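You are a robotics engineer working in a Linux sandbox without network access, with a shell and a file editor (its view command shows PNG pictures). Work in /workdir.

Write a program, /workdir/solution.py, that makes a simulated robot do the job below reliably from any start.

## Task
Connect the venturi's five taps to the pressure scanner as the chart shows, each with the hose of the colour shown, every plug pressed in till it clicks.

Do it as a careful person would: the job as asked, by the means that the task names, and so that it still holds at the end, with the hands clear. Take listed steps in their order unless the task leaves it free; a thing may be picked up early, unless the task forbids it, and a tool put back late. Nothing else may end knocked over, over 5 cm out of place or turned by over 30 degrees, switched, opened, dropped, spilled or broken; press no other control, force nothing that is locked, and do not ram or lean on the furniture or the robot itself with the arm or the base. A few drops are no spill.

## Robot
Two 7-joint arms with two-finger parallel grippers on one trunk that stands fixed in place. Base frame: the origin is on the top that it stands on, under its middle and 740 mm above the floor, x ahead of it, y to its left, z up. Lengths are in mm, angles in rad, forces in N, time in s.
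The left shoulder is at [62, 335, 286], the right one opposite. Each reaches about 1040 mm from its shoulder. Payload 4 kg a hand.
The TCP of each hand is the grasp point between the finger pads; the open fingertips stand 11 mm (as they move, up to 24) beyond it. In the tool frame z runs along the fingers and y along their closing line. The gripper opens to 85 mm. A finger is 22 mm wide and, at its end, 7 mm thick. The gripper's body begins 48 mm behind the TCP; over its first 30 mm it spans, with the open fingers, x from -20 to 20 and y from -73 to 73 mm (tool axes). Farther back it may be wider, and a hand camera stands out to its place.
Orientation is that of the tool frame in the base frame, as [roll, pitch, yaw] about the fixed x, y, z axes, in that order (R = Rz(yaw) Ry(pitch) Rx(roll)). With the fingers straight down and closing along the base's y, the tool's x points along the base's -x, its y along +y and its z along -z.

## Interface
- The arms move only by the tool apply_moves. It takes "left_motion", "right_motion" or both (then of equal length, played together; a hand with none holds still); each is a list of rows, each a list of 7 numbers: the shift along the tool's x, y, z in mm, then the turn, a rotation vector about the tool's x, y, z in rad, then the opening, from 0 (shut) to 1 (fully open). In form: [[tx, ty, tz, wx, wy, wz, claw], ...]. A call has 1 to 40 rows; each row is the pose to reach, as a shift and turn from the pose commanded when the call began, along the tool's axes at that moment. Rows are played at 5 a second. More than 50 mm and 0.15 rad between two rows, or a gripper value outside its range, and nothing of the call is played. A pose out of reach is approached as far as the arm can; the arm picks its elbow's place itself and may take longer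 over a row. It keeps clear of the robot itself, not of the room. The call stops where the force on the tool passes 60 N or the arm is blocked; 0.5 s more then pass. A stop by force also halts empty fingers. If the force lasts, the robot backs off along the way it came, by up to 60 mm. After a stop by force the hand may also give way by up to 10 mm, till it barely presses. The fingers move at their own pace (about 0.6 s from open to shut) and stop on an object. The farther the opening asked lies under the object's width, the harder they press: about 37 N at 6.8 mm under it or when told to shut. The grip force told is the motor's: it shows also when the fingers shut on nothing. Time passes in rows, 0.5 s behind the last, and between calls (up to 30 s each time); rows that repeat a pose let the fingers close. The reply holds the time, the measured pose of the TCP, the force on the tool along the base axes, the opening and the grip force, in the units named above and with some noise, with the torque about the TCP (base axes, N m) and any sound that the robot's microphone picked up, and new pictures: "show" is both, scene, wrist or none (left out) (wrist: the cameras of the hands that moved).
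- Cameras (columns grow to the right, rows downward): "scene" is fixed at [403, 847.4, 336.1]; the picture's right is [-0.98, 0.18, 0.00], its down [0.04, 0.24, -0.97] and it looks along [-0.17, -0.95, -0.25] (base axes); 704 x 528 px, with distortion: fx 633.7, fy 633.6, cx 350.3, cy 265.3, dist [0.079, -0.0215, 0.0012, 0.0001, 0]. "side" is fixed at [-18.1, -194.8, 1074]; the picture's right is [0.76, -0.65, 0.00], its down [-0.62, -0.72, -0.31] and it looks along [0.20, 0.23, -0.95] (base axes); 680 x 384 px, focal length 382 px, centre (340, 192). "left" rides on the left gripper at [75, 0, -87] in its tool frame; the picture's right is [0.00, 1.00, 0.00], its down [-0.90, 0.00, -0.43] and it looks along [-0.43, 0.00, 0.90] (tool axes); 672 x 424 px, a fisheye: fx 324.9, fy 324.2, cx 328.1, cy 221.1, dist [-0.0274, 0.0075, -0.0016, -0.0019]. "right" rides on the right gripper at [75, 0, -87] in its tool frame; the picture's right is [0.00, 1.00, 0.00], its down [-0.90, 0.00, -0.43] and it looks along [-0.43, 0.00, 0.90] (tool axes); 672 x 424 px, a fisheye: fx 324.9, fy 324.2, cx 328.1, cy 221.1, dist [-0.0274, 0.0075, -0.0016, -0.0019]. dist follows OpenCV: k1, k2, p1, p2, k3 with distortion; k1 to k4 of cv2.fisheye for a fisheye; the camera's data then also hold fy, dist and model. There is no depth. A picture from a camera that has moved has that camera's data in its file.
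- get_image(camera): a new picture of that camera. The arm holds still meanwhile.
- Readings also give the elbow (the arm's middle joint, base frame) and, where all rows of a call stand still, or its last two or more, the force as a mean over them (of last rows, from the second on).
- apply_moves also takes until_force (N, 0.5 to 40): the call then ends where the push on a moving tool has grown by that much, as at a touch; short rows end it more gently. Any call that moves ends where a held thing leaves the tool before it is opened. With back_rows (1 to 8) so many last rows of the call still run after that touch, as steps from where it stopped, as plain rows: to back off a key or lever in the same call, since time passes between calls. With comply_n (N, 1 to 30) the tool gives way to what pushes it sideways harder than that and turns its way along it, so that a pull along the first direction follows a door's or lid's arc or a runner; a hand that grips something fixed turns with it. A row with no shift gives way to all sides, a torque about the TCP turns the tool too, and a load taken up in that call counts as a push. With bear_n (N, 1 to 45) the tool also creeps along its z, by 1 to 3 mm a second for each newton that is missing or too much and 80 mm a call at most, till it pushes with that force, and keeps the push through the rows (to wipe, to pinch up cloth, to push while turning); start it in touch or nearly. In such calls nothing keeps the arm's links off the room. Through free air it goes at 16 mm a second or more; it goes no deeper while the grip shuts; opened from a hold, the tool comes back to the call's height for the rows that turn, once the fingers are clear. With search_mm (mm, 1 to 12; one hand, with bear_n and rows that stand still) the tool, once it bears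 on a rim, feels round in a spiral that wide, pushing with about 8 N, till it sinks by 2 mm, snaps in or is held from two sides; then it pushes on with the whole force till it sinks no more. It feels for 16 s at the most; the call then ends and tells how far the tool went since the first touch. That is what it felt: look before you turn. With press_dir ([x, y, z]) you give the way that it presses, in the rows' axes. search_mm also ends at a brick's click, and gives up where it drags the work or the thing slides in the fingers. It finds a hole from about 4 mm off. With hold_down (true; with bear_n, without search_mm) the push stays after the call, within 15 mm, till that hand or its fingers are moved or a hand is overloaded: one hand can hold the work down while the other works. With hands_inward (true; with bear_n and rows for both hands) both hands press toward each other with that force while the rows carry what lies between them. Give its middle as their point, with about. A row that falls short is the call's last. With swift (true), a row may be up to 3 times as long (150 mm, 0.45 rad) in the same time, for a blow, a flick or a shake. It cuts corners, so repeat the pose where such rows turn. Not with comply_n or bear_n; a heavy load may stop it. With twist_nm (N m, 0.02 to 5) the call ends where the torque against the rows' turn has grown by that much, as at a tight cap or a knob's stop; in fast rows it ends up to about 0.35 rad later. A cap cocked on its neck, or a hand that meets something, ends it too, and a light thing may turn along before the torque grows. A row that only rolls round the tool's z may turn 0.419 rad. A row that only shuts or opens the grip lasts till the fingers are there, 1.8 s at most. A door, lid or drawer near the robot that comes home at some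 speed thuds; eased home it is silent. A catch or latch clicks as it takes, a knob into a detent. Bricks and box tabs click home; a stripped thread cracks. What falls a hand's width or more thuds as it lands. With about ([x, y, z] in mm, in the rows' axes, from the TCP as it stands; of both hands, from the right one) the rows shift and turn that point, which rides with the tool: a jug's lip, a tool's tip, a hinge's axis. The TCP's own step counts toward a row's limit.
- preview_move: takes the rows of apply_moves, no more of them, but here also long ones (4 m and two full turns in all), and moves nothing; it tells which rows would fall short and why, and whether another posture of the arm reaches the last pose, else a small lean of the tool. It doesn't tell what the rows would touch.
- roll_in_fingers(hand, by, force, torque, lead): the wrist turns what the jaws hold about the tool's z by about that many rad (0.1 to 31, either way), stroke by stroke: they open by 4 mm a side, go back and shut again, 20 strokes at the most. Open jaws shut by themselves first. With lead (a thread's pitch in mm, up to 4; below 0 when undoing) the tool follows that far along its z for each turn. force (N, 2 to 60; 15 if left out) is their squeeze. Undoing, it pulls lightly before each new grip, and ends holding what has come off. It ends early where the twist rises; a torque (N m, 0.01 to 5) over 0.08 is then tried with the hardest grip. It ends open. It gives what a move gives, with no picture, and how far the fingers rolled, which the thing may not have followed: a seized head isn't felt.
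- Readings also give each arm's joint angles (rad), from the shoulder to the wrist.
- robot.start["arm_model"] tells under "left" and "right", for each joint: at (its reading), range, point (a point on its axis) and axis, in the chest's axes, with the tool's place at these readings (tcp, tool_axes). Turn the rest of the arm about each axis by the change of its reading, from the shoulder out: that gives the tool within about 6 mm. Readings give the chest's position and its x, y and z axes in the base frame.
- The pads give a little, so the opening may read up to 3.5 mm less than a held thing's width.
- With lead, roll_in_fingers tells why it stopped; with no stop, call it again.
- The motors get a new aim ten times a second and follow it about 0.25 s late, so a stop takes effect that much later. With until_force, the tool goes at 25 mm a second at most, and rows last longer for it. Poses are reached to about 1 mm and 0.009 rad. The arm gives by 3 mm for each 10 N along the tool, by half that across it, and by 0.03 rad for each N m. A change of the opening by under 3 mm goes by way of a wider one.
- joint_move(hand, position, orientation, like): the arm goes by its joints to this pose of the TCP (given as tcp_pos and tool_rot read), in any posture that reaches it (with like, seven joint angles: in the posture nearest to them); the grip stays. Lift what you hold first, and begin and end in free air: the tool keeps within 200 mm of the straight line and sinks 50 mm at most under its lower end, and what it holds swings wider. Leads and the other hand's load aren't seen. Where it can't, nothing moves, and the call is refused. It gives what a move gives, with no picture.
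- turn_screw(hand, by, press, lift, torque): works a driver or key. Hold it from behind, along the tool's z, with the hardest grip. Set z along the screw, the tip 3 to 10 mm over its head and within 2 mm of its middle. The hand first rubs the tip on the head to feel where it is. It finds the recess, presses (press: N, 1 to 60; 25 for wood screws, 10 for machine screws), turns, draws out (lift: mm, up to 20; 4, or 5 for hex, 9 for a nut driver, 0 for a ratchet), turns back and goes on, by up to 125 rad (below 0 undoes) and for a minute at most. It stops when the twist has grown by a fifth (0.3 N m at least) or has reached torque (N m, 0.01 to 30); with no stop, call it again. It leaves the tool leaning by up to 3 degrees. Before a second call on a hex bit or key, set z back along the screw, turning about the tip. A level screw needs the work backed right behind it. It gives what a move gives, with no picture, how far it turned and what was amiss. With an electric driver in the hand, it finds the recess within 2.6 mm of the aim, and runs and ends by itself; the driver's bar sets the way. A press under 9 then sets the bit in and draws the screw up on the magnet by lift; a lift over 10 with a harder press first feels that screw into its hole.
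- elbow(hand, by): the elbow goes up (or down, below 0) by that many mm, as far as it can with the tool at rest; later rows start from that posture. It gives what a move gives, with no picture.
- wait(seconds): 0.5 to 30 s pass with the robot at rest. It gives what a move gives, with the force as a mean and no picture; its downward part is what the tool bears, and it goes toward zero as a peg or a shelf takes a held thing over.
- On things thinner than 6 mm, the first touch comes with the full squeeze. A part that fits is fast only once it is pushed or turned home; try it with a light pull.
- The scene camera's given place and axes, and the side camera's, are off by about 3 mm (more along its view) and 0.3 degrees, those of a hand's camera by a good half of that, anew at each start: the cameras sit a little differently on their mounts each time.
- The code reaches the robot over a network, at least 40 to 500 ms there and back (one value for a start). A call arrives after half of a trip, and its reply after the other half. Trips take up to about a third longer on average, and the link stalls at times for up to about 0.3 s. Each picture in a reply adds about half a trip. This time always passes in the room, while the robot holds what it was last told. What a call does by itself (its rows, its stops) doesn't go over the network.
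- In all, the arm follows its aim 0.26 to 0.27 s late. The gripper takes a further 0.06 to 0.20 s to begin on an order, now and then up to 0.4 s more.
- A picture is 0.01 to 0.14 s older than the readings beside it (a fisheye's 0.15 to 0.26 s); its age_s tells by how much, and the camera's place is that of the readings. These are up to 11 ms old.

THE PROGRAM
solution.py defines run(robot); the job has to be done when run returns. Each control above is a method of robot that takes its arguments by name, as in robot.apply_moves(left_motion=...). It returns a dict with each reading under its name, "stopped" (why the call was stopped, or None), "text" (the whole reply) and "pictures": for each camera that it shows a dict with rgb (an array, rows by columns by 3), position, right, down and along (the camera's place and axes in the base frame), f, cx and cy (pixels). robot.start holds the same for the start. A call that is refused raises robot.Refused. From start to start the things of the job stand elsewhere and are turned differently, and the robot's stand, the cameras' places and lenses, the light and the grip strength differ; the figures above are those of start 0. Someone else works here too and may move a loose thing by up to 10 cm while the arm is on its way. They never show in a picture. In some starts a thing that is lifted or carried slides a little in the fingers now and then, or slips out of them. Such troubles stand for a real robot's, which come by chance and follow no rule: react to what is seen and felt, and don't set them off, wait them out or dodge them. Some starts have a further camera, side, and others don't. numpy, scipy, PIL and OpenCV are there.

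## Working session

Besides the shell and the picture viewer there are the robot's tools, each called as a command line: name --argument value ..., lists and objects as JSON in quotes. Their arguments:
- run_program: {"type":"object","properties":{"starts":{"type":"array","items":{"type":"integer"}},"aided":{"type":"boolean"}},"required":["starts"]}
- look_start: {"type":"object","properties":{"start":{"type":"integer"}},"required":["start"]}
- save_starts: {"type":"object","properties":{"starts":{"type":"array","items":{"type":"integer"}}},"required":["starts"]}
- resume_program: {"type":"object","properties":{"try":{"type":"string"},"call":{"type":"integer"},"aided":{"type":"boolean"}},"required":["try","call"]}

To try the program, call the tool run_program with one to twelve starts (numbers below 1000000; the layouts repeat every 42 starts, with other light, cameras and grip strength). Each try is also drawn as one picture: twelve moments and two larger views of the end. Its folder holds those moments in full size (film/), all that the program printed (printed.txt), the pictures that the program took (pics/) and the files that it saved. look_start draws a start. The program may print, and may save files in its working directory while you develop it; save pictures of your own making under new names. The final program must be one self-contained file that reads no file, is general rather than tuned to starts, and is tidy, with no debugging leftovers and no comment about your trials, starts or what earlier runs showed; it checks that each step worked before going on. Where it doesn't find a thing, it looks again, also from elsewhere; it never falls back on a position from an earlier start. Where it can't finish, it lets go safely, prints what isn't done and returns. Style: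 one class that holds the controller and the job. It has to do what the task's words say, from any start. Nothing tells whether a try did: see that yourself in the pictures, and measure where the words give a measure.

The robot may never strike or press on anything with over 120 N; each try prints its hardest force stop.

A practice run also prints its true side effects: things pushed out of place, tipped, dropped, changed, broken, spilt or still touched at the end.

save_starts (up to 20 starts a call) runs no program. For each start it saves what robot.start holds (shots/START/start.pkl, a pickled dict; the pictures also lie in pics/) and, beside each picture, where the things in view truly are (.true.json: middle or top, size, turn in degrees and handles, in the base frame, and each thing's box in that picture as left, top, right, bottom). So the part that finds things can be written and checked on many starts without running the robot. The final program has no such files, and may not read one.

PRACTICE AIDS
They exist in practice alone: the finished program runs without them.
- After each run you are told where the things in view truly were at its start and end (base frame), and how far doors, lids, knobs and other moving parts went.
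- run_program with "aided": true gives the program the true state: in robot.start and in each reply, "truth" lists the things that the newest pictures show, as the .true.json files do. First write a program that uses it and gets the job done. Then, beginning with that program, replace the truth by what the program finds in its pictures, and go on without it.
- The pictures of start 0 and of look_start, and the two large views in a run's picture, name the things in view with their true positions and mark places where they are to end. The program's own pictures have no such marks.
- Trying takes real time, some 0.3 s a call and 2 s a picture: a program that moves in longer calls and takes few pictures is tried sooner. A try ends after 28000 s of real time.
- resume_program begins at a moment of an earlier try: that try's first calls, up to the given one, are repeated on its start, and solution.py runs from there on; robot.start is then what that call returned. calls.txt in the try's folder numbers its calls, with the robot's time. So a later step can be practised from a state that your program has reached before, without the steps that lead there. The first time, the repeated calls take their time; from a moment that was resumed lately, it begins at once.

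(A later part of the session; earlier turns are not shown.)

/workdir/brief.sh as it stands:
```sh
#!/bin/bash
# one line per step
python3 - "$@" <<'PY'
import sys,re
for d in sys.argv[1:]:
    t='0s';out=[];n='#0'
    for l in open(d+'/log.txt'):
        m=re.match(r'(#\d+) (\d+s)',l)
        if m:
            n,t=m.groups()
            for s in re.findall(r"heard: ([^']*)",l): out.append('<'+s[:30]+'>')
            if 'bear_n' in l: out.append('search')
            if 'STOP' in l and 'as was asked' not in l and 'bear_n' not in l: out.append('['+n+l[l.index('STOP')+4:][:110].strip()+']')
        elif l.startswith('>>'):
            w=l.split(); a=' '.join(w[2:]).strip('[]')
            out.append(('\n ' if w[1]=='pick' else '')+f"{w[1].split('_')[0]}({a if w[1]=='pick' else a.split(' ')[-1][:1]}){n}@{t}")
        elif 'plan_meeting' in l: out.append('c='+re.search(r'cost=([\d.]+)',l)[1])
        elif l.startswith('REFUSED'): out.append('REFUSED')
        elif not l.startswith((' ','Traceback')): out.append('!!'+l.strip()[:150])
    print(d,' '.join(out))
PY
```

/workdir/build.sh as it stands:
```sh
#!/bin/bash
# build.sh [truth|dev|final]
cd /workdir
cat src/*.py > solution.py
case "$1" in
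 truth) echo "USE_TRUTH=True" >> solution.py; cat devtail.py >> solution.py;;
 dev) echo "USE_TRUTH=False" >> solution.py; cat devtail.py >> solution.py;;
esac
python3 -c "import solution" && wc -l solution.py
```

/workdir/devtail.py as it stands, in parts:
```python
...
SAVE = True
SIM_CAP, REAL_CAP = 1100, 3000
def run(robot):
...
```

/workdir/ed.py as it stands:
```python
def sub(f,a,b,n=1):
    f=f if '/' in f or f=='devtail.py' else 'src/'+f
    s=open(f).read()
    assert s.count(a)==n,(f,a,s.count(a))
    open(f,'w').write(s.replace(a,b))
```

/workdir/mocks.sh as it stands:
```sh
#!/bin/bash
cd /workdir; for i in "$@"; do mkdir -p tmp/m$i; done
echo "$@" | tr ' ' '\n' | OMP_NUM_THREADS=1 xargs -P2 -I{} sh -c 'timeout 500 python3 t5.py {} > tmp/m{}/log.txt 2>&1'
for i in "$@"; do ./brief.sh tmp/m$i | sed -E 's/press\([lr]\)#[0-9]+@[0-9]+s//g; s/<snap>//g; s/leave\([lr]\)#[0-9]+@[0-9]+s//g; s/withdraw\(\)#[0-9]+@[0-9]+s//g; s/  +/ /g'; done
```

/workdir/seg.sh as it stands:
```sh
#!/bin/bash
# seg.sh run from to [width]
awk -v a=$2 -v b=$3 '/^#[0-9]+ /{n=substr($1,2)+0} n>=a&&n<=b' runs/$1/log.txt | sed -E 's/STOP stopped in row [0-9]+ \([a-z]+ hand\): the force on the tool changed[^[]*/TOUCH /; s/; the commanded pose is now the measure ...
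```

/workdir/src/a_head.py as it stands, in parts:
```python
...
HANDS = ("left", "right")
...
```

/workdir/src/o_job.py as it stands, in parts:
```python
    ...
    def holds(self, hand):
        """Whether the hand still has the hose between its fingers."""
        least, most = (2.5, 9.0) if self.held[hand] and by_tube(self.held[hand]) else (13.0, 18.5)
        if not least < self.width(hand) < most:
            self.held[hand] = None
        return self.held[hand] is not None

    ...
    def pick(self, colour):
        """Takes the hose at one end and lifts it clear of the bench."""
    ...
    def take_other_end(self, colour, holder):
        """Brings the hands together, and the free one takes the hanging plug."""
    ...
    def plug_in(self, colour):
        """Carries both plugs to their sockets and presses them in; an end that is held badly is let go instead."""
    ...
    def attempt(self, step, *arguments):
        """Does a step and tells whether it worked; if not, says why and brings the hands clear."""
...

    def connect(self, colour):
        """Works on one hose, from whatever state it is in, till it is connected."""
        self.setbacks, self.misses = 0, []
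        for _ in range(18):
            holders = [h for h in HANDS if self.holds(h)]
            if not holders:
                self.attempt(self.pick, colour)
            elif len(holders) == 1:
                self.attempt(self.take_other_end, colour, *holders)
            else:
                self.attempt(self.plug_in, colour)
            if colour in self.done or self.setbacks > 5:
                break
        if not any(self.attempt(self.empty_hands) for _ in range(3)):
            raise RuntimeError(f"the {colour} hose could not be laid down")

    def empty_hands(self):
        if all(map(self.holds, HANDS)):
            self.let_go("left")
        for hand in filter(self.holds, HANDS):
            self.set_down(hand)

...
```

View /workdir/tmp/a.png

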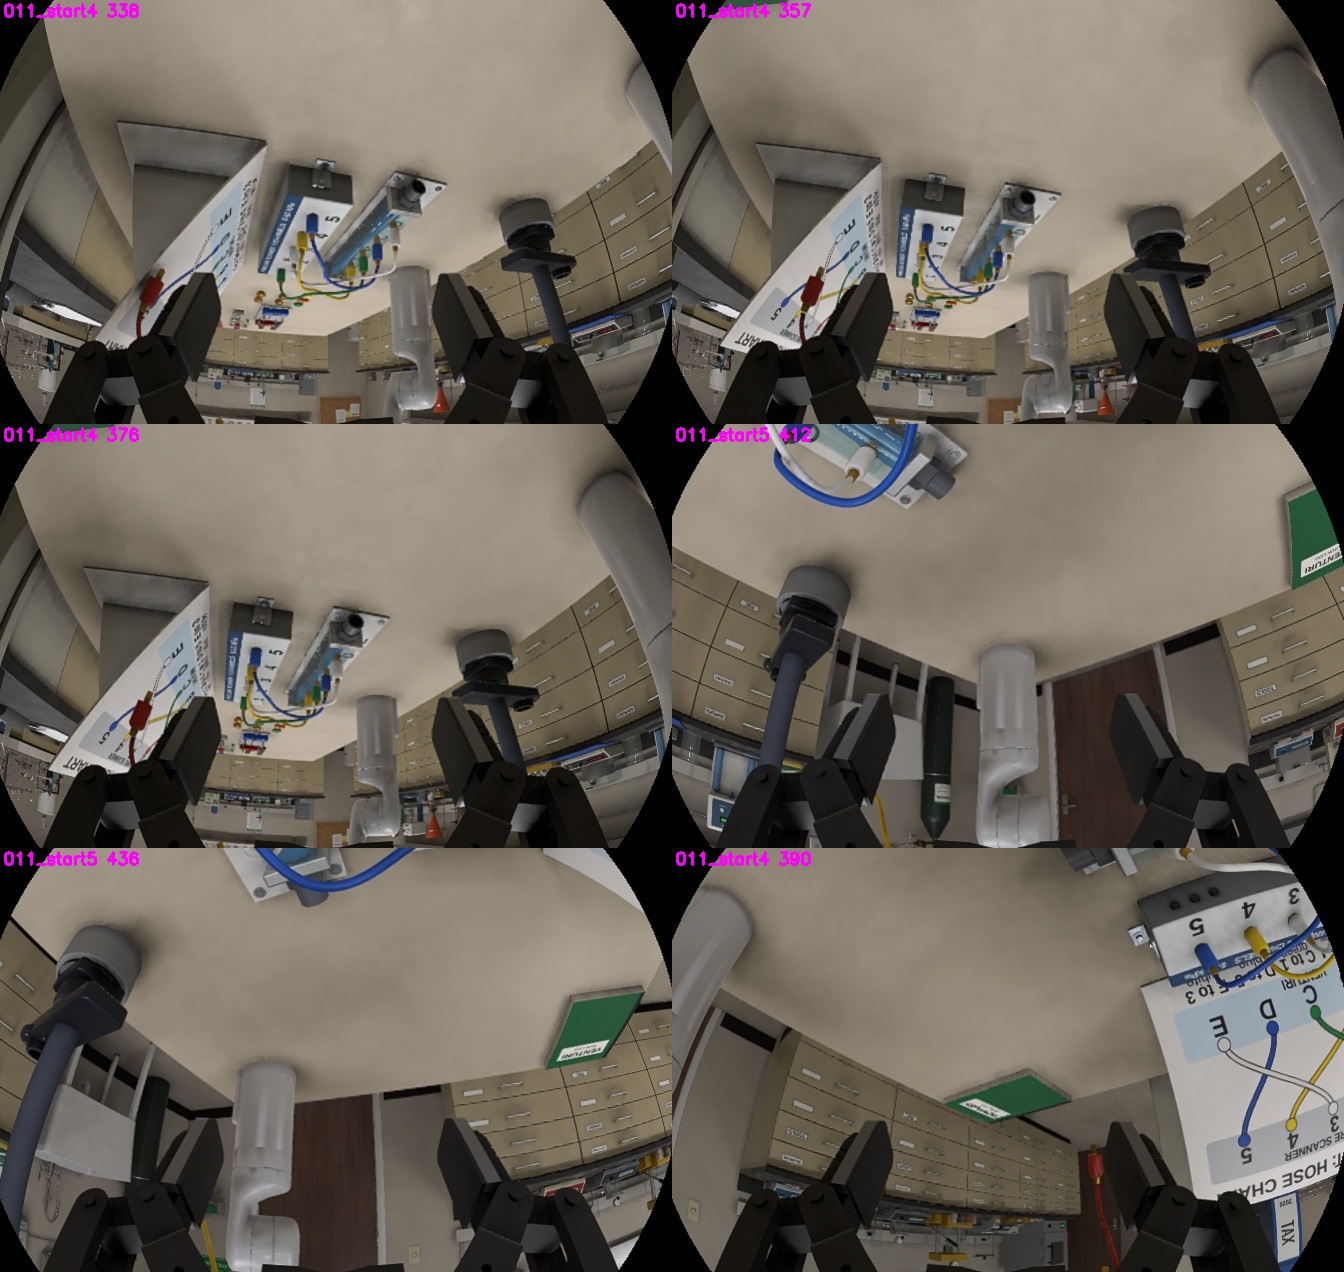

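```bash
cd /workdir && python3 - <<'EOF'
from ed import sub
s=open('src/o_job.py').read()
a,b=s.index('    def connect(self'),s.index('    def empty_hands')
s=s[:a]+'''    def advance(self, colour):
        """Does the next step for a hose, going by how many hands hold it."""
        holders = [h for h in HANDS if self.holds(h)]
        if not holders:
            self.pick(colour)
        elif len(holders) == 1:
            self.take_other_end(colour, *holders)
        else:
            self.plug_in(colour)

    def connect(self, colour):
        """Works on one hose till it is connected. After every second setback it is laid down and taken up anew."""
        self.setbacks, self.misses = 0, []
        for _ in range(18):
            if not self.attempt(self.advance, colour) and self.setbacks % 2 == 0:
                self.attempt(self.empty_hands)
            if colour in self.done or self.setbacks > 5:
                break
        if not any(self.attempt(self.empty_hands) for _ in range(3)):
            raise RuntimeError(f"the {colour} hose could not be laid down")

'''+s[b:]
open('src/o_job.py','w').write(s)
sub('devtail.py','SIM_CAP, REAL_CAP = 1100, 3000','SIM_CAP, REAL_CAP = 1250, 3400')
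EOF
./build.sh dev; ./mocks.sh 5 | tail -n 1
```

```text
1603 solution.py
 pick(blue)#254@190s take(r)#268@197s c=0.66 plug(b)#282@205s let(r)#282@205s take(l)#286@205s c=2.12 plug(b)#299@211s check()#316@211s plugged()#316@211s !!All five hoses are connected.
```

run_program --starts '[0,2,3,4,5,6,10,11,12,13,14,15]' --aided true

```text
start 0: the program ran to its end; ended at 1251 s after 668 calls; force stops 0; side effects: vt yellow hose b is still touched; picture: runs/015_start0/film.png
truly, at the start (base frame, mm): red pressure hose middle [180.0, -68.0, 9.0]; red hose plug middle [63.0, -62.0, 8.0], turned -80.0 degrees; red hose plug middle [287.0, -23.0, 8.0], turned -80.0 degrees; yellow pressure hose middle [197.0, -320.0, 4.0]; yellow hose plug middle [102.0, -252.0, 8.0], turned -113.0 degrees; yellow hose plug middle [312.0, -340.0, 8.0], turned -113.0 degrees; green pressure hose middle [260.0, -43.0, 4.0]; green hose plug middle [152.0, 2.0, 8.0], turned -99.0 degrees; green hose plug middle [377.0, -35.0, 8.0], turned -99.0 degrees; blue pressure hose middle [280.0, -181.0, 4.0]; blue hose plug middle [162.0, -183.0, 8.0], turned -76.0 degrees; blue hose plug middle [383.0, -127.0, 8.0], turned -76.0 degrees; white pressure hose middle [294.0, -114.0, 4.0]; white hose plug middle [177.0, -103.0, 8.0], turned -82.0 degrees; white hose plug middle [403.0, -72.0, 8.0], turned -82.0 degrees; hose chart middle [532.0, 223.0, 133.0], turned -86.0 degrees
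truly, at the end (base frame, mm): red pressure hose middle [283.0, 309.0, 92.0]; red hose plug middle [325.0, 265.0, 55.0], turned 3.0 degrees; red hose plug middle [206.0, 320.0, 57.0], turned -23.0 degrees; yellow pressure hose middle [396.0, -102.0, 326.0]; yellow hose plug middle [408.0, -91.0, 225.0], turned 17.0 degrees; yellow hose plug middle [362.0, -42.0, 373.0], turned -137.0 degrees; green pressure hose middle [253.0, 276.0, 106.0]; green hose plug middle [325.0, 320.0, 55.0], turned -170.0 degrees; green hose plug middle [205.0, 210.0, 57.0], turned 110.0 degrees; blue pressure hose middle [262.0, 103.0, 112.0]; blue hose plug middle [205.0, 155.0, 57.0], turned -71.0 degrees; blue hose plug middle [325.0, 100.0, 55.0], turned -55.0 degrees; white pressure hose middle [271.0, 148.0, 107.0]; white hose plug middle [205.0, 100.0, 57.0], turned 18.0 degrees; white hose plug middle [325.0, 210.0, 55.0], turned -135.0 degrees; venturi logbook middle [578.0, -290.0, 7.0], turned -177.0 degrees

start 2: the program ran to its end; ended at 909 s after 409 calls; force stops 0; side effects: none; picture: runs/015_start2/film.png
truly, at the start (base frame, mm): red pressure hose middle [202.0, -36.0, 5.0]; red hose plug middle [102.0, 27.0, 8.0], turned -109.0 degrees; red hose plug middle [319.0, -50.0, 9.0], turned -110.0 degrees; yellow pressure hose middle [245.0, -285.0, 4.0]; yellow hose plug middle [132.0, -256.0, 8.0], turned -91.0 degrees; yellow hose plug middle [360.0, -261.0, 8.0], turned -91.0 degrees; green pressure hose middle [288.0, -44.0, 4.0]; green hose plug middle [183.0, 8.0, 8.0], turned -103.0 degrees; green hose plug middle [405.0, -44.0, 8.0], turned -103.0 degrees; blue pressure hose middle [334.0, -202.0, 4.0]; blue hose plug middle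 [221.0, -168.0, 8.0], turned -94.0 degrees; blue hose plug middle [449.0, -182.0, 8.0], turned -94.0 degrees; white pressure hose middle [293.0, -91.0, 6.0]; white hose plug middle [198.0, -29.0, 9.0], turned -112.0 degrees; white hose plug middle [407.0, -88.0, 8.0], turned -99.0 degrees; venturi logbook middle [628.0, -290.0, 7.0], turned -177.0 degrees
truly, at the end (base frame, mm): red pressure hose middle [308.0, 274.0, 112.0]; red hose plug middle [255.0, 320.0, 57.0], turned -35.0 degrees; red hose plug middle [375.0, 265.0, 55.0], turned -150.0 degrees; yellow pressure hose middle [325.0, 214.0, 110.0]; yellow hose plug middle [255.0, 265.0, 57.0], turned -37.0 degrees; yellow hose plug middle [375.0, 155.0, 55.0], turned 131.0 degrees; green pressure hose middle [328.0, 257.0, 110.0]; green hose plug middle [255.0, 210.0, 57.0], turned 30.0 degrees; green hose plug middle [375.0, 320.0, 55.0], turned -13.0 degrees; blue pressure hose middle [309.0, 112.0, 112.0]; blue hose plug middle [255.0, 155.0, 58.0], turned 5.0 degrees; blue hose plug middle [375.0, 99.0, 55.0], turned -127.0 degrees; white pressure hose middle [323.0, 150.0, 114.0]; white hose plug middle [255.0, 100.0, 57.0], turned -84.0 degrees; white hose plug middle [375.0, 209.0, 55.0], turned 52.0 degrees; hose chart middle [559.0, 262.0, 133.0], turned -84.0 degrees

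start 3: the program ran to its end; ended at 700 s after 371 calls; force stops 0; side effects: none; picture: runs/015_start3/film.png
truly, at the start (base frame, mm): red pressure hose middle [430.0, -46.0, 4.0]; red hose plug middle [325.0, 8.0, 8.0], turned -104.0 degrees; red hose plug middle [547.0, -47.0, 8.0], turned -104.0 degrees; yellow pressure hose middle [226.0, -288.0, 4.0]; yellow hose plug middle [122.0, -234.0, 8.0], turned -104.0 degrees; yellow hose plug middle [343.0, -291.0, 8.0], turned -104.0 degrees; green pressure hose middle [357.0, -59.0, 8.0]; green hose plug middle [244.0, -26.0, 8.0], turned -93.0 degrees; green hose plug middle [473.0, -40.0, 8.0], turned -95.0 degrees; blue pressure hose middle [311.0, -250.0, 4.0]; blue hose plug middle [195.0, -232.0, 8.0], turned -86.0 degrees; blue hose plug middle [423.0, -214.0, 8.0], turned -86.0 degrees; white pressure hose middle [378.0, -134.0, 4.0]; white hose plug middle [261.0, -120.0, 8.0], turned -83.0 degrees; white hose plug middle [488.0, -94.0, 8.0], turned -83.0 degrees; hose chart middle [594.0, 228.0, 133.0], turned -91.0 degrees
truly, at the end (base frame, mm): red pressure hose middle [309.0, 269.0, 100.0]; red hose plug middle [255.0, 320.0, 57.0], turned -48.0 degrees; red hose plug middle [375.0, 265.0, 55.0], turned -133.0 degrees; yellow pressure hose middle [320.0, 215.0, 114.0]; yellow hose plug middle [255.0, 265.0, 57.0], turned -36.0 degrees; yellow hose plug middle [375.0, 155.0, 55.0], turned 149.0 degrees; green pressure hose middle [303.0, 278.0, 108.0]; green hose plug middle [375.0, 320.0, 55.0], turned 151.0 degrees; green hose plug middle [255.0, 210.0, 57.0], turned 98.0 degrees; blue pressure hose middle [304.0, 108.0, 113.0]; blue hose plug middle [255.0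, 155.0, 57.0], turned -92.0 degrees; blue hose plug middle [375.0, 100.0, 55.0], turned 178.0 degrees; white pressure hose middle [300.0, 167.0, 100.0]; white hose plug middle [375.0, 210.0, 55.0], turned -178.0 degrees; white hose plug middle [255.0, 100.0, 57.0], turned 137.0 degrees; yellow wedge baffle middle [242.0, 641.0, 5.0], turned -160.0 degrees

start 4: the program ran to its end; ended at 684 s after 344 calls; force stops 0; side effects: none; picture: runs/015_start4/film.png
truly, at the start (base frame, mm): red pressure hose middle [236.0, -266.0, 4.0]; red hose plug middle [119.0, -256.0, 8.0], turned -82.0 degrees; red hose plug middle [345.0, -223.0, 8.0], turned -81.0 degrees; yellow pressure hose middle [245.0, -376.0, 4.0]; yellow hose plug middle [157.0, -299.0, 8.0], turned -118.0 degrees; yellow hose plug middle [358.0, -406.0, 8.0], turned -118.0 degrees; green pressure hose middle [203.0, -63.0, 4.0]; green hose plug middle [99.0, -11.0, 8.0], turned -104.0 degrees; green hose plug middle [321.0, -64.0, 8.0], turned -104.0 degrees; blue pressure hose middle [411.0, -262.0, 4.0]; blue hose plug middle [294.0, -275.0, 8.0], turned -70.0 degrees; blue hose plug middle [509.0, -199.0, 8.0], turned -70.0 degrees; white pressure hose middle [366.0, -169.0, 4.0]; white hose plug middle [249.0, -167.0, 8.0], turned -77.0 degrees; white hose plug middle [471.0, -118.0, 8.0], turned -77.0 degrees; hose chart middle [551.0, 233.0, 133.0], turned -95.0 degrees
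truly, at the end (base frame, mm): red pressure hose middle [321.0, 260.0, 113.0]; red hose plug middle [375.0, 215.0, 55.0], turned 152.0 degrees; red hose plug middle [255.0, 270.0, 57.0], turned 15.0 degrees; yellow pressure hose middle [327.0, 171.0, 107.0]; yellow hose plug middle [255.0, 215.0, 57.0], turned -37.0 degrees; yellow hose plug middle [375.0, 105.0, 55.0], turned 103.0 degrees; green pressure hose middle [325.0, 201.0, 109.0]; green hose plug middle [255.0, 160.0, 57.0], turned -73.0 degrees; green hose plug middle [375.0, 270.0, 55.0], turned -96.0 degrees; blue pressure hose middle [312.0, 100.0, 106.0]; blue hose plug middle [375.0, 50.0, 55.0], turned 145.0 degrees; blue hose plug middle [255.0, 105.0, 57.0], turned 138.0 degrees; white pressure hose middle [304.0, 118.0, 104.0]; white hose plug middle [375.0, 160.0, 55.0], turned 155.0 degrees; white hose plug middle [256.0, 50.0, 58.0], turned 70.0 degrees; hose chart middle [551.0, 233.0, 133.0], turned -95.0 degrees

start 5: the program ran to its end; ended at 659 s after 340 calls; force stops 0; side effects: none; picture: runs/015_start5/film.png
truly, at the start (base frame, mm): red pressure hose middle [187.0, -124.0, 5.0]; red hose plug middle [70.0, -109.0, 8.0], turned -83.0 degrees; red hose plug middle [296.0, -84.0, 8.0], turned -82.0 degrees; yellow pressure hose middle [323.0, -371.0, 4.0]; yellow hose plug middle [211.0, -339.0, 8.0], turned -93.0 degrees; yellow hose plug middle [438.0, -350.0, 8.0], turned -93.0 degrees; green pressure hose middle [294.0, -104.0, 4.0]; green hose plug middle [186.0, -57.0, 8.0], turned -100.0 degrees; green hose plug middle [411.0, -97.0, 8.0], turned -100.0 degrees; blue pressure hose middle [292.0, -312.0, 4.0]; blue hose plug middle [178.0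, -283.0, 8.0], turned -91.0 degrees; blue hose plug middle [406.0, -287.0, 8.0], turned -91.0 degrees; white pressure hose middle [177.0, -208.0, 4.0]; white hose plug middle [71.0, -160.0, 8.0], turned -101.0 degrees; white hose plug middle [294.0, -203.0, 8.0], turned -101.0 degrees; hose chart middle [553.0, 193.0, 133.0], turned -89.0 degrees
truly, at the end (base frame, mm): red pressure hose middle [308.0, 219.0, 107.0]; red hose plug middle [255.0, 270.0, 57.0], turned -57.0 degrees; red hose plug middle [375.0, 215.0, 55.0], turned -145.0 degrees; yellow pressure hose middle [324.0, 168.0, 109.0]; yellow hose plug middle [255.0, 215.0, 57.0], turned -37.0 degrees; yellow hose plug middle [375.0, 105.0, 55.0], turned 114.0 degrees; green pressure hose middle [325.0, 208.0, 110.0]; green hose plug middle [255.0, 160.0, 57.0], turned 37.0 degrees; green hose plug middle [375.0, 270.0, 55.0], turned -26.0 degrees; blue pressure hose middle [305.0, 61.0, 112.0]; blue hose plug middle [255.0, 105.0, 57.0], turned -93.0 degrees; blue hose plug middle [375.0, 50.0, 55.0], turned 146.0 degrees; white pressure hose middle [324.0, 92.0, 105.0]; white hose plug middle [255.0, 50.0, 57.0], turned -45.0 degrees; white hose plug middle [375.0, 160.0, 55.0], turned -120.0 degrees; hose chart middle [553.0, 193.0, 133.0], turned -89.0 degrees

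start 6: the program ran to its end; ended at 690 s after 368 calls; force stops 0; side effects: none; picture: runs/015_start6/film.png
truly, at the start (base frame, mm): red pressure hose middle [240.0, -162.0, 4.0]; red hose plug middle [125.0, -139.0, 8.0], turned -88.0 degrees; red hose plug middle [352.0, -132.0, 8.0], turned -88.0 degrees; yellow pressure hose middle [193.0, -302.0, 4.0]; yellow hose plug middle [84.0, -259.0, 8.0], turned -98.0 degrees; yellow hose plug middle [309.0, -293.0, 8.0], turned -98.0 degrees; green pressure hose middle [363.0, -40.0, 4.0]; green hose plug middle [256.0, -6.0, 8.0], turned -96.0 degrees; green hose plug middle [483.0, -29.0, 8.0], turned -96.0 degrees; blue pressure hose middle [117.0, -201.0, 4.0]; blue hose plug middle [33.0, -119.0, 8.0], turned -121.0 degrees; blue hose plug middle [228.0, -237.0, 8.0], turned -121.0 degrees; white pressure hose middle [293.0, -99.0, 4.0]; white hose plug middle [177.0, -85.0, 8.0], turned -84.0 degrees; white hose plug middle [404.0, -60.0, 8.0], turned -83.0 degrees; hose chart middle [509.0, 222.0, 133.0], turned -97.0 degrees
truly, at the end (base frame, mm): red pressure hose middle [281.0, 313.0, 90.0]; red hose plug middle [325.0, 265.0, 55.0], turned 29.0 degrees; red hose plug middle [205.0, 320.0, 57.0], turned 14.0 degrees; yellow pressure hose middle [276.0, 221.0, 103.0]; yellow hose plug middle [325.0, 155.0, 55.0], turned 98.0 degrees; yellow hose plug middle [205.0, 265.0, 57.0], turned 51.0 degrees; green pressure hose middle [272.0, 263.0, 107.0]; green hose plug middle [205.0, 210.0, 57.0], turned 28.0 degrees; green hose plug middle [325.0, 320.0, 55.0], turned -101.0 degrees; blue pressure hose middle [257.0, 112.0, 109.0]; blue hose plug middle [205.0, 155.0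, 57.0], turned -3.0 degrees; blue hose plug middle [325.0, 100.0, 55.0], turned -150.0 degrees; white pressure hose middle [275.0, 142.0, 102.0]; white hose plug middle [205.0, 100.0, 57.0], turned -17.0 degrees; white hose plug middle [325.0, 210.0, 55.0], turned -128.0 degrees; hose chart middle [509.0, 222.0, 133.0], turned -97.0 degrees

start 10: the program ran to its end; ended at 720 s after 342 calls; force stops 0; side effects: none; picture: runs/015_start10/film.png
truly, at the start (base frame, mm): red pressure hose middle [241.0, -160.0, 4.0]; red hose plug middle [126.0, -135.0, 8.0], turned -89.0 degrees; red hose plug middle [354.0, -131.0, 8.0], turned -89.0 degrees; yellow pressure hose middle [253.0, -312.0, 4.0]; yellow hose plug middle [147.0, -262.0, 8.0], turned -102.0 degrees; yellow hose plug middle [370.0, -309.0, 8.0], turned -102.0 degrees; green pressure hose middle [183.0, -109.0, 4.0]; green hose plug middle [67.0, -93.0, 8.0], turned -85.0 degrees; green hose plug middle [294.0, -71.0, 8.0], turned -85.0 degrees; blue pressure hose middle [231.0, -212.0, 4.0]; blue hose plug middle [122.0, -170.0, 8.0], turned -98.0 degrees; blue hose plug middle [348.0, -200.0, 8.0], turned -98.0 degrees; white pressure hose middle [246.0, -47.0, 4.0]; white hose plug middle [129.0, -40.0, 8.0], turned -80.0 degrees; white hose plug middle [354.0, 0.0, 8.0], turned -80.0 degrees; hose chart middle [542.0, 166.0, 133.0], turned -90.0 degrees
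truly, at the end (base frame, mm): red pressure hose middle [277.0, 310.0, 91.0]; red hose plug middle [325.0, 265.0, 55.0], turned 72.0 degrees; red hose plug middle [205.0, 320.0, 57.0], turned -23.0 degrees; yellow pressure hose middle [268.0, 212.0, 109.0]; yellow hose plug middle [205.0, 265.0, 57.0], turned -33.0 degrees; yellow hose plug middle [325.0, 155.0, 55.0], turned 154.0 degrees; green pressure hose middle [274.0, 251.0, 108.0]; green hose plug middle [205.0, 210.0, 57.0], turned -61.0 degrees; green hose plug middle [325.0, 320.0, 55.0], turned -101.0 degrees; blue pressure hose middle [256.0, 103.0, 110.0]; blue hose plug middle [205.0, 155.0, 57.0], turned -67.0 degrees; blue hose plug middle [325.0, 100.0, 55.0], turned -121.0 degrees; white pressure hose middle [272.0, 146.0, 110.0]; white hose plug middle [205.0, 100.0, 57.0], turned -30.0 degrees; white hose plug middle [325.0, 210.0, 55.0], turned -133.0 degrees; hose chart middle [542.0, 166.0, 133.0], turned -90.0 degrees

start 11: the program ran to its end; ended at 851 s after 365 calls; force stops 0; side effects: none; picture: runs/015_start11/film.png
truly, at the start (base frame, mm): red pressure hose middle [402.0, -212.0, 10.0]; red hose plug middle [303.0, -149.0, 8.0], turned -110.0 degrees; red hose plug middle [518.0, -226.0, 8.0], turned -110.0 degrees; yellow pressure hose middle [259.0, -401.0, 4.0]; yellow hose plug middle [150.0, -358.0, 8.0], turned -98.0 degrees; yellow hose plug middle [376.0, -391.0, 8.0], turned -98.0 degrees; green pressure hose middle [248.0, -116.0, 4.0]; green hose plug middle [135.0, -86.0, 8.0], turned -91.0 degrees; green hose plug middle [363.0, -91.0, 8.0], turned -91.0 degrees; blue pressure hose middle [313.0, -324.0, 4.0]; blue hose plug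 middle [199.0, -298.0, 8.0], turned -89.0 degrees; blue hose plug middle [427.0, -296.0, 8.0], turned -89.0 degrees; white pressure hose middle [312.0, -257.0, 4.0]; white hose plug middle [203.0, -214.0, 8.0], turned -98.0 degrees; white hose plug middle [429.0, -247.0, 8.0], turned -98.0 degrees; hose chart middle [560.0, 116.0, 133.0], turned -98.0 degrees
truly, at the end (base frame, mm): red pressure hose middle [312.0, 164.0, 107.0]; red hose plug middle [255.0, 219.0, 57.0], turned -78.0 degrees; red hose plug middle [375.0, 165.0, 55.0], turned -58.0 degrees; yellow pressure hose middle [303.0, 97.0, 106.0]; yellow hose plug middle [255.0, 165.0, 57.0], turned -81.0 degrees; yellow hose plug middle [375.0, 55.0, 55.0], turned -152.0 degrees; green pressure hose middle [300.0, 177.0, 107.0]; green hose plug middle [375.0, 220.0, 55.0], turned 173.0 degrees; green hose plug middle [255.0, 110.0, 57.0], turned 149.0 degrees; blue pressure hose middle [329.0, 48.0, 111.0]; blue hose plug middle [375.0, -1.0, 56.0], turned 33.0 degrees; blue hose plug middle [255.0, 55.0, 57.0], turned 37.0 degrees; white pressure hose middle [322.0, 51.0, 113.0]; white hose plug middle [255.0, 0.0, 57.0], turned 37.0 degrees; white hose plug middle [375.0, 110.0, 55.0], turned -88.0 degrees; hose chart middle [560.0, 116.0, 133.0], turned -98.0 degrees

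start 12: the program ran to its end; ended at 881 s after 421 calls; force stops 0; side effects: none; picture: runs/015_start12/film.png
truly, at the start (base frame, mm): red pressure hose middle [344.0, -188.0, 4.0]; red hose plug middle [229.0, -164.0, 8.0], turned -89.0 degrees; red hose plug middle [457.0, -158.0, 8.0], turned -89.0 degrees; yellow pressure hose middle [320.0, -267.0, 4.0]; yellow hose plug middle [204.0, -251.0, 8.0], turned -85.0 degrees; yellow hose plug middle [431.0, -230.0, 8.0], turned -85.0 degrees; green pressure hose middle [210.0, -11.0, 4.0]; green hose plug middle [99.0, 26.0, 8.0], turned -95.0 degrees; green hose plug middle [326.0, 6.0, 8.0], turned -95.0 degrees; blue pressure hose middle [214.0, -220.0, 4.0]; blue hose plug middle [105.0, -183.0, 8.0], turned -102.0 degrees; blue hose plug middle [328.0, -228.0, 8.0], turned -102.0 degrees; white pressure hose middle [285.0, -70.0, 5.0]; white hose plug middle [186.0, -9.0, 8.0], turned -110.0 degrees; white hose plug middle [401.0, -75.0, 8.0], turned -105.0 degrees; hose chart middle [537.0, 98.0, 133.0], turned -91.0 degrees
truly, at the end (base frame, mm): red pressure hose middle [277.0, 311.0, 98.0]; red hose plug middle [325.0, 265.0, 55.0], turned 70.0 degrees; red hose plug middle [205.0, 320.0, 57.0], turned -12.0 degrees; yellow pressure hose middle [265.0, 222.0, 104.0]; yellow hose plug middle [325.0, 155.0, 55.0], turned 127.0 degrees; yellow hose plug middle [205.0, 265.0, 57.0], turned 151.0 degrees; green pressure hose middle [251.0, 277.0, 108.0]; green hose plug middle [325.0, 320.0, 55.0], turned 129.0 degrees; green hose plug middle [205.0, 210.0, 57.0], turned 139.0 degrees; blue pressure hose middle [267.0, 143.0, 111.0]; blue hose plug middle [325.0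, 100.0, 55.0], turned 55.0 degrees; blue hose plug middle [205.0, 155.0, 57.0], turned 15.0 degrees; white pressure hose middle [269.0, 150.0, 100.0]; white hose plug middle [205.0, 100.0, 57.0], turned 23.0 degrees; white hose plug middle [325.0, 210.0, 55.0], turned -134.0 degrees; hose chart middle [537.0, 98.0, 133.0], turned -91.0 degrees

start 13: the program ran to its end; ended at 811 s after 402 calls; force stops 0; side effects: none; picture: runs/015_start13/film.png
truly, at the start (base frame, mm): red pressure hose middle [247.0, -275.0, 5.0]; red hose plug middle [132.0, -258.0, 8.0], turned -86.0 degrees; red hose plug middle [355.0, -234.0, 8.0], turned -81.0 degrees; yellow pressure hose middle [279.0, -351.0, 4.0]; yellow hose plug middle [162.0, -355.0, 8.0], turned -75.0 degrees; yellow hose plug middle [382.0, -295.0, 8.0], turned -75.0 degrees; green pressure hose middle [271.0, -87.0, 4.0]; green hose plug middle [154.0, -76.0, 8.0], turned -82.0 degrees; green hose plug middle [380.0, -45.0, 8.0], turned -82.0 degrees; blue pressure hose middle [331.0, -235.0, 4.0]; blue hose plug middle [214.0, -220.0, 8.0], turned -84.0 degrees; blue hose plug middle [441.0, -196.0, 8.0], turned -84.0 degrees; white pressure hose middle [389.0, -141.0, 4.0]; white hose plug middle [294.0, -74.0, 8.0], turned -112.0 degrees; white hose plug middle [505.0, -158.0, 8.0], turned -112.0 degrees; hose chart middle [559.0, 220.0, 133.0], turned -85.0 degrees
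truly, at the end (base frame, mm): red pressure hose middle [294.0, 229.0, 103.0]; red hose plug middle [255.0, 270.0, 57.0], turned 143.0 degrees; red hose plug middle [375.0, 215.0, 55.0], turned -170.0 degrees; yellow pressure hose middle [326.0, 170.0, 105.0]; yellow hose plug middle [255.0, 215.0, 57.0], turned -41.0 degrees; yellow hose plug middle [375.0, 105.0, 55.0], turned 114.0 degrees; green pressure hose middle [322.0, 199.0, 105.0]; green hose plug middle [255.0, 160.0, 57.0], turned -113.0 degrees; green hose plug middle [375.0, 270.0, 55.0], turned -82.0 degrees; blue pressure hose middle [320.0, 102.0, 109.0]; blue hose plug middle [375.0, 50.0, 55.0], turned 113.0 degrees; blue hose plug middle [255.0, 105.0, 57.0], turned 97.0 degrees; white pressure hose middle [300.0, 119.0, 100.0]; white hose plug middle [375.0, 160.0, 55.0], turned 172.0 degrees; white hose plug middle [255.0, 50.0, 57.0], turned 136.0 degrees; hose chart middle [559.0, 220.0, 133.0], turned -85.0 degrees

start 14: the program ran to its end; ended at 678 s after 337 calls; force stops 0; side effects: none; picture: runs/015_start14/film.png
truly, at the start (base frame, mm): red pressure hose middle [196.0, -173.0, 5.0]; red hose plug middle [100.0, -105.0, 8.0], turned -112.0 degrees; red hose plug middle [312.0, -193.0, 8.0], turned -113.0 degrees; yellow pressure hose middle [266.0, -304.0, 4.0]; yellow hose plug middle [165.0, -245.0, 8.0], turned -107.0 degrees; yellow hose plug middle [383.0, -311.0, 8.0], turned -107.0 degrees; green pressure hose middle [218.0, -30.0, 4.0]; green hose plug middle [111.0, 17.0, 8.0], turned -100.0 degrees; green hose plug middle [335.0, -23.0, 8.0], turned -100.0 degrees; blue pressure hose middle [297.0, -187.0, 4.0]; blue hose plug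 middle [185.0, -151.0, 8.0], turned -94.0 degrees; blue hose plug middle [413.0, -168.0, 8.0], turned -94.0 degrees; white pressure hose middle [371.0, -107.0, 4.0]; white hose plug middle [255.0, -98.0, 8.0], turned -81.0 degrees; white hose plug middle [480.0, -62.0, 8.0], turned -81.0 degrees; hose chart middle [544.0, 252.0, 133.0], turned -89.0 degrees
truly, at the end (base frame, mm): red pressure hose middle [321.0, 312.0, 112.0]; red hose plug middle [375.0, 265.0, 55.0], turned 150.0 degrees; red hose plug middle [255.0, 320.0, 57.0], turned 35.0 degrees; yellow pressure hose middle [309.0, 202.0, 107.0]; yellow hose plug middle [255.0, 265.0, 57.0], turned -35.0 degrees; yellow hose plug middle [375.0, 155.0, 55.0], turned -161.0 degrees; green pressure hose middle [324.0, 253.0, 109.0]; green hose plug middle [255.0, 210.0, 57.0], turned -58.0 degrees; green hose plug middle [375.0, 320.0, 55.0], turned -102.0 degrees; blue pressure hose middle [308.0, 113.0, 113.0]; blue hose plug middle [254.0, 155.0, 57.0], turned -81.0 degrees; blue hose plug middle [375.0, 99.0, 56.0], turned 133.0 degrees; white pressure hose middle [303.0, 170.0, 104.0]; white hose plug middle [375.0, 210.0, 55.0], turned 148.0 degrees; white hose plug middle [255.0, 100.0, 57.0], turned 87.0 degrees; hose chart middle [544.0, 252.0, 133.0], turned -89.0 degrees

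start 15: the program ran to its end; ended at 977 s after 465 calls; force stops 0; side effects: none; picture: runs/015_start15/film.png
truly, at the start (base frame, mm): red pressure hose middle [325.0, -99.0, 12.0]; red hose plug middle [234.0, -25.0, 8.0], turned -117.0 degrees; red hose plug middle [438.0, -129.0, 8.0], turned -119.0 degrees; yellow pressure hose middle [195.0, -288.0, 4.0]; yellow hose plug middle [82.0, -257.0, 8.0], turned -93.0 degrees; yellow hose plug middle [310.0, -267.0, 8.0], turned -93.0 degrees; green pressure hose middle [190.0, -41.0, 4.0]; green hose plug middle [84.0, 10.0, 8.0], turned -102.0 degrees; green hose plug middle [307.0, -39.0, 8.0], turned -103.0 degrees; blue pressure hose middle [265.0, -182.0, 4.0]; blue hose plug middle [148.0, -190.0, 8.0], turned -73.0 degrees; blue hose plug middle [365.0, -122.0, 8.0], turned -73.0 degrees; white pressure hose middle [280.0, -89.0, 4.0]; white hose plug middle [163.0, -97.0, 8.0], turned -73.0 degrees; white hose plug middle [381.0, -30.0, 8.0], turned -73.0 degrees; hose chart middle [497.0, 228.0, 133.0], turned -83.0 degrees
truly, at the end (base frame, mm): red pressure hose middle [271.0, 312.0, 108.0]; red hose plug middle [325.0, 265.0, 55.0], turned 100.0 degrees; red hose plug middle [205.0, 320.0, 57.0], turned -24.0 degrees; yellow pressure hose middle [277.0, 225.0, 104.0]; yellow hose plug middle [325.0, 155.0, 55.0], turned 76.0 degrees; yellow hose plug middle [205.0, 265.0, 57.0], turned 70.0 degrees; green pressure hose middle [253.0, 278.0, 106.0]; green hose plug middle [325.0, 320.0, 55.0], turned -170.0 degrees; green hose plug middle [205.0, 210.0, 57.0], turned 117.0 degrees; blue pressure hose middle [256.0, 104.0, 110.0]; blue hose plug middle [205.0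, 155.0, 57.0], turned -61.0 degrees; blue hose plug middle [325.0, 100.0, 55.0], turned -137.0 degrees; white pressure hose middle [249.0, 169.0, 95.0]; white hose plug middle [325.0, 210.0, 55.0], turned 163.0 degrees; white hose plug middle [205.0, 100.0, 57.0], turned 154.0 degrees; hose chart middle [497.0, 228.0, 133.0], turned -83.0 degrees
```

```bash
cd /workdir; rm -rf old/src015; cp -r src old/src015; cat > br.sh <<'EOF'
#!/bin/bash
# only the hoses with something unusual
for d in "$@"; do ./brief.sh $d | sed -E 's/press\([lr]\)#[0-9]+@[0-9]+s <snap>/P/g; s/leave\([lr]\)#[0-9]+@[0-9]+s//g; s/withdraw\(\)#[0-9]+@[0-9]+s//g; s/  +/ /g; s/Setback: //g; s/!!All five.*//' | awk 'NR==1||/!!|REFUSED|<pop|<thud|\[#|search.*search|let.*let/'; done
EOF
chmod +x br.sh; ./br.sh runs/015_start*
```

```text
runs/015_start0 
 pick(red)#31@69s take(l)#49@101s c=0.34 plug(r)#68@130s let(l)#68@130s take(r)#72@135s c=5.27 plug(r)#88@161s P press(l)#95@179s search search <snap> 
 pick(yellow)#179@360s take(r)#193@385s c=0.34 plug(y)#213@409s let(r)#213@409s take(l)#217@414s c=4.32 plug(y)#237@447s press(l)#240@452s search let(l)#256@489s !!the plug in the left hand did not click take(r)#259@492s c=4.25 !!the fingers missed the hanging plug set(r)#290@536s 
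 pick(yellow)#298@565s take(l)#316@597s c=0.37 plug(y)#337@623s let(l)#337@623s take(r)#341@628s c=7.15 !!the fingers missed the hanging plug take(r)#365@671s c=6.78 plug(y)#382@697s let(l)#382@697s take(r)#385@701s c=7.23 !!the fingers missed the hanging plug set(r)#407@733s 
 pick(yellow)#414@759s take(l)#427@785s c=0.83 !!the hand did not get to the hanging plug take(l)#441@808s c=1.21 REFUSED plug(y)#465@853s let(l)#465@853s take(r)#469@859s c=5.36 let(l)#494@904s set(r)#497@907s 
 pick(yellow)#634@1194s take(l)#651@1225s c=0.28 !!the hanging plug was not found take(l)#661@1241s c=0.52 !!SystemError: cap !!END ['red', 'white', 'green', 'blue'] 8 1250.4 2661
runs/015_start10 
 pick(white)#95@220s take(l)#114@260s c=2.51 REFUSED REFUSED REFUSED plug(w)#136@301s P P 
runs/015_start11 
runs/015_start12 
 pick(green)#219@472s take(r)#236@503s c=0.35 !!the fingers missed the hanging plug take(r)#256@530s c=0.38 !!the hanging plug was not found set(r)#280@573s REFUSED 
runs/015_start13 
 pick(red)#31@66s take(l)#48@98s c=5.08 REFUSED plug(r)#68@138s P P 
 pick(green)#215@444s take(l)#232@474s c=1.57 !!no clear way for the right arm take(l)#235@482s c=1.82 !!no clear way for the right arm set(l)#238@489s 
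runs/015_start14 
runs/015_start15 
 pick(red)#31@74s take(l)#47@111s c=6.06 REFUSED !!the fingers missed the hanging plug take(l)#76@164s c=6.04 REFUSED REFUSED REFUSED !!the fingers missed the hanging plug set(l)#104@210s REFUSED 
 pick(yellow)#254@543s take(r)#272@584s c=0.32 plug(y)#293@612s let(r)#293@612s take(l)#297@618s c=4.55 plug(y)#317@653s P P !!no clear way for the right arm 
runs/015_start2 
 pick(white)#87@198s take(l)#101@227s c=0.82 !!the hanging plug was not found take(l)#119@264s c=0.90 !!the hand did not get to the hanging plug set(l)#139@303s 
 pick(white)#145@328s take(r)#162@366s c=2.86 REFUSED REFUSED REFUSED plug(w)#190@422s P P 
runs/015_start3 
runs/015_start4 
runs/015_start5 
 pick(red)#88@182s take(r)#107@221s c=1.57 plug(r)#124@243s P search P search 
 pick(green)#211@418s take(l)#229@452s c=1.48 !!no clear way for the right arm take(l)#233@461s c=1.85 plug(g)#254@489s P P 
runs/015_start6 
 pick(blue)#311@583s take(l)#328@614s c=7.31 plug(b)#351@651s P P check()#368@690s plugged()#368@690s !!no clear way for the right arm 
```

```bash
cd /workdir && ./seg.sh 015_start0 217 292 170
```

```text
#217 414s apply r [ 438.4 -278.6 379.5] F[ 0. 0. -0.] w85.4 
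>> take_other_end [yellow left]
 = held_plug {centre=[ 3.95 -0.35 22.22] axis=[0.58 0.02 0.82] score=0.79} 
 = plan_meeting {cost=4.32 socket={left:[324.93 154.94 47.76] right:[205.05 265.12 49.65]} lean={left:285.00 right:240.00} yaw=192.00 spot=[340. 60. 180.]} 
#219 420s joint r [ 330. -511.4 379.7] F[1. 1. 1.] w85.4 q[-0.47 0.02 0.13 1.6 -0. 1.52 2.17] 
#220 423s joint l [332.5 -91.5 303.2] F[-0. 1. -1.] w15.8 q[ 0.68 0.4 -0.04 1.48 -0.5 1.24 -0.62] 
#221 426s joint l [403. -10.4 346.3] F[ 1. 0. -1.] w15.8 q[ 0.77 0.41 -0.01 1.21 0.01 1.52 0.05] 
#222 429s joint r [ 218.3 -301.2 358.9] F[ 0. -0. 0.] w85.4 q[ 0.31 -0.26 0.01 1.92 0.07 1.63 2.19] 
#223 432s joint r [ 312.1 -210.7 304.3] F[ 1. 0. -0.] w85.4 q[ 0.6 0.06 -0.45 1.99 0.56 1.4 1.58] 
#224 434s joint r [225.6 35.3 231.4] F[-0. 0. 0.] w85.4 q[ 0.9 0.36 -0.9 2.06 1.05 1.15 0.97] 
 = hanging_plug {centre=[324.09 18.14 166.87] axis=[ 0.16 0.16 -0.97] score=0.78} 
#226 436s wait 
 = hanging_plug {centre=[321.7 17.42 168.13] axis=[ 0.18 0.16 -0.97] score=0.79} 
#228 438s apply l [422.4 32.5 358.4] F[ 0. -0. 1.] w15.8 
 = hanging_plug {centre=[342.59 62.14 179.85] axis=[ 0.17 0.15 -0.97] score=0.80} 
#230 440s apply r [287.5 50.7 210.3] F[ 0. -0. -0.] w85.4 
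 = hanging_plug {centre=[339.62 62.49 181.64] axis=[ 0.16 0.15 -0.97] score=0.80} 
#232 442s apply r [329.3 61.4 199. ] F[-0. 0. 0.] w85.4 
 = hanging_plug {centre=[336.96 61.91 182.73] axis=[ 0.19 0.16 -0.97] score=0.81} 
#234 443s wait 
 = hanging_plug {centre=[337.1 61.82 182.4 ] axis=[ 0.2 0.16 -0.97] score=0.81} 
#236 445s apply r [326.1 59.6 199.2] F[0. 0. 0.] w85.4 
#237 447s apply r [326.1 59.6 199.1] F[ 0. -1. 0.] w15.6 
 = held_plug {centre=[ 5.44 0.33 19.93] axis=[ 0.59 -0.02 0.81] score=0.81} 
>> plug_in [yellow]
 = plan_carry {left:285.00 right:240.00} 
#239 450s apply l [326.8 145.5 198. ] F[-0. 0. -0.] w15.8 r [201.2 259.2 198.8] F[ 1. 0. -0.] w15.6 
#240 452s apply l [326.6 145.3 111. ] F[-0. 0. -0.] w15.8 r [201.2 257.9 111.6] F[ 0. 1. -0.] w15.6 
>> press_in [yellow left]
 = held_plug {centre=[ 1.94 -0.23 25.52] axis=[0.6 0.01 0.8 ] score=0.81} 
#242 454s apply l [328.5 141.7 98.4] F[-0. -0. 1.] w15.8 
#243 457s apply l [328.4 142. 87.7] F[ 0. 1. -0.] w15.8 {'until_force': 6} TOUCH 
 = height_of 5.50 
 = height_of 5.50 
#244 460s apply l [328.5 141.6 85.1] F[0. 2. 1.] w15.8 {'until_force': 15} TOUCH 
#245 462s apply l [327.8 140. 107.3] F[ 0. -1. -1.] w15.8 
 = held_plug {centre=[ 1.73 -0.26 25.67] axis=[0.58 0.01 0.82] score=0.80} 
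#247 464s apply l [326.8 142.4 99. ] F[-0. 1. -0.] w15.8 
#248 467s apply l [328. 142.7 87.5] F[ 0. -0. -1.] w15.8 {'until_force': 6} TOUCH 
 = height_of 4.73 
 = height_of 4.73 
#249 470s apply l [327.9 142.7 84.5] F[ 2. 2. -3.] w15.4 {'until_force': 15} TOUCH 
#250 471s apply l [327.1 141.2 108.8] F[-0. 0. -1.] w15.4 
 = held_plug {centre=[ 1.72 -0.3 25.71] axis=[ 0.54 -0. 0.84] score=0.79} 
#252 473s apply l [327.9 140.2 100.5] F[0. 1. 0.] w15.4 
#253 475s apply l [327.9 140.4 94. ] F[-0. -0. 1.] w15.4 {'until_force': 6} TOUCH 
 = height_of 10.72 
#254 483s apply l [328.7 142.2 85.7] F[ 0. -0. 1.] w15.4 {'bear_n': 16} STOP stopped in row 10 (left hand): it sank and bears again, or is held from two sides ['the left 
 = height_of 2.75 
#255 485s apply l [328.7 142.2 85.7] F[-0. 2. 2.] w15.4 {'until_force': 15} TOUCH 
 = press_in False 
>> withdraw []
#256 489s apply l [329.3 140.5 321.6] F[ 0. -0. 0.] w15.4 r [201.9 258.1 338. ] F[-1. 0. 0.] w15.7 ['right hand out of reach, approached as far as the arm can: row 12 (ro
>> let_go [left]
#257 491s apply l [329.3 140.4 321.2] F[-0. 0. -1.] w85.3 
#258 492s apply l [330.3 139.6 321.1] F[ 1. -0. 1.] w85.3 ['left hand out of reach, approached as far as the arm can: row 1 (row 1: the arm would meet the other arm; shor
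Setback: the plug in the left hand did not click
>> withdraw []
#259 492s apply r [201.8 257.8 338.4] F[ 0. -0. -0.] w15.7 ['right hand out of reach, approached as far as the arm can: row 1 (row 1: the arm would meet the other arm; sh
>> take_other_end [yellow right]
 = held_plug {centre=[ 5.08 0.44 20.76] axis=[ 0.59 -0.01 0.81] score=0.76} 
 = plan_meeting {cost=4.25 socket={right:[205.05 265.12 49.65] left:[324.93 154.94 47.76]} lean={right:240.00 left:345.00} yaw=24.00 spot=[ 240. -110. 180.]} 
#261 497s joint l [382.6 325.3 345. ] F[0. 1. 0.] w85.3 q[ 0. 0.25 -0.18 1.51 0.17 1.69 0.2 ] 
#262 499s joint l [329.8 512.2 379.6] F[-0. 0. -0.] w85.3 q[-0.43 0.02 0.18 1.6 -0.01 1.52 0.09] 
#263 502s joint r [240.9 66.6 346.6] F[ 0. -1. 0.] w15.7 q[ 0.39 0.25 -1.11 1.64 0.51 1.2 1.7 ] 
#264 504s joint r [163.4 -54.5 346.7] F[ 0. -0. 1.] w15.7 q[ 0.15 -0.03 -1.01 1.74 -0.03 1.41 1.36] 
#265 507s joint l [514. 293.3 435.9] F[ 0. -0. 0.] w85.3 q[-0.17 0.16 -0.2 1.31 -0.08 1.42 -0.47] 
#266 509s joint l [500. -18.2 534. ] F[-0. 0. 0.] w85.3 q[ 0.1 0.3 -0.58 1.01 -0.15 1.32 -1.02] 
#267 511s joint l [346.6 -62.4 231.8] F[ 0. -1. -1.] w85.3 q[ 0.24 0.81 -0.75 1.29 -0.08 1.4 -1.26] 
 = hanging_plug None 
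#269 513s apply l [ 367.5 -108.5 231.3] F[ 0. -0. 0.] w85.3 
 = hanging_plug None 
#271 515s apply l [326.7 -17. 231.6] F[ 0. -0. 0.] w85.3 
 = hanging_plug {centre=[ 171.43 -147.88 192.44] axis=[-0.23 0.53 -0.82] score=0.57} 
#273 517s wait 
 = hanging_plug {centre=[ 186.59 -138.78 196.42] axis=[-0.32 0.5 -0.8 ] score=0.65} 
#275 518s wait 
 = hanging_plug {centre=[ 186.44 -138.89 196.33] axis=[-0.32 0.5 -0.8 ] score=0.65} 
#277 521s apply r [216.1 -25.5 330.1] F[0. 0. 0.] w15.7 
 = hanging_plug {centre=[ 235.7 -113.4 177.92] axis=[-0.32 0.51 -0.8 ] score=0.74} 
#279 524s apply l [284.6 -91.3 210. ] F[ 0. 1. -0.] w85.3 
 = hanging_plug {centre=[ 233.25 -115.48 177.37] axis=[-0.28 0.56 -0.78] score=0.68} 
#281 526s apply l [ 240.1 -111.8 195.7] F[-0. -0. -0.] w85.3 
 = hanging_plug {centre=[ 229.47 -117.24 177.78] axis=[-0.28 0.56 -0.78] score=0.76} 
#283 527s wait 
 = hanging_plug {centre=[ 230.67 -116.69 177.68] axis=[-0.28 0.55 -0.78] score=0.76} 
#285 528s apply l [ 238. -113.3 196.1] F[-1. 1. -0.] w85.3 
#286 531s apply l [ 238. -113.3 196.1] F[ 1. -0. -0.] w3.6 
 = held_plug None 
#288 533s apply l [ 238. -113.3 196.1] F[ 0. -1. 0.] w84.9 
#289 535s apply l [319.6 -76.5 222.9] F[0. 0. 0.] w84.9 
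Setback: the fingers missed the hanging plug
>> withdraw []
#290 536s apply l [320.2 -77.6 250.3] F[-0. -1. 1.] w84.9 r [216.2 -24.9 380.2] F[ 0. 1. -0.] w15.7 
>> set_down [right]
#291 539s joint l [413.5 283.7 325.1] F[ 0. -0. -1.] w84.9 q[-0.26 0.26 -0.28 1.55 -0.14 1.52 -2.03] 
#292 542s joint l [330.8 510.8 380.2] F[ 1. 0. -0.] w84.9 q[-0.56 0.03 0.04 1.59 0. 1.52 -2.02] 
```

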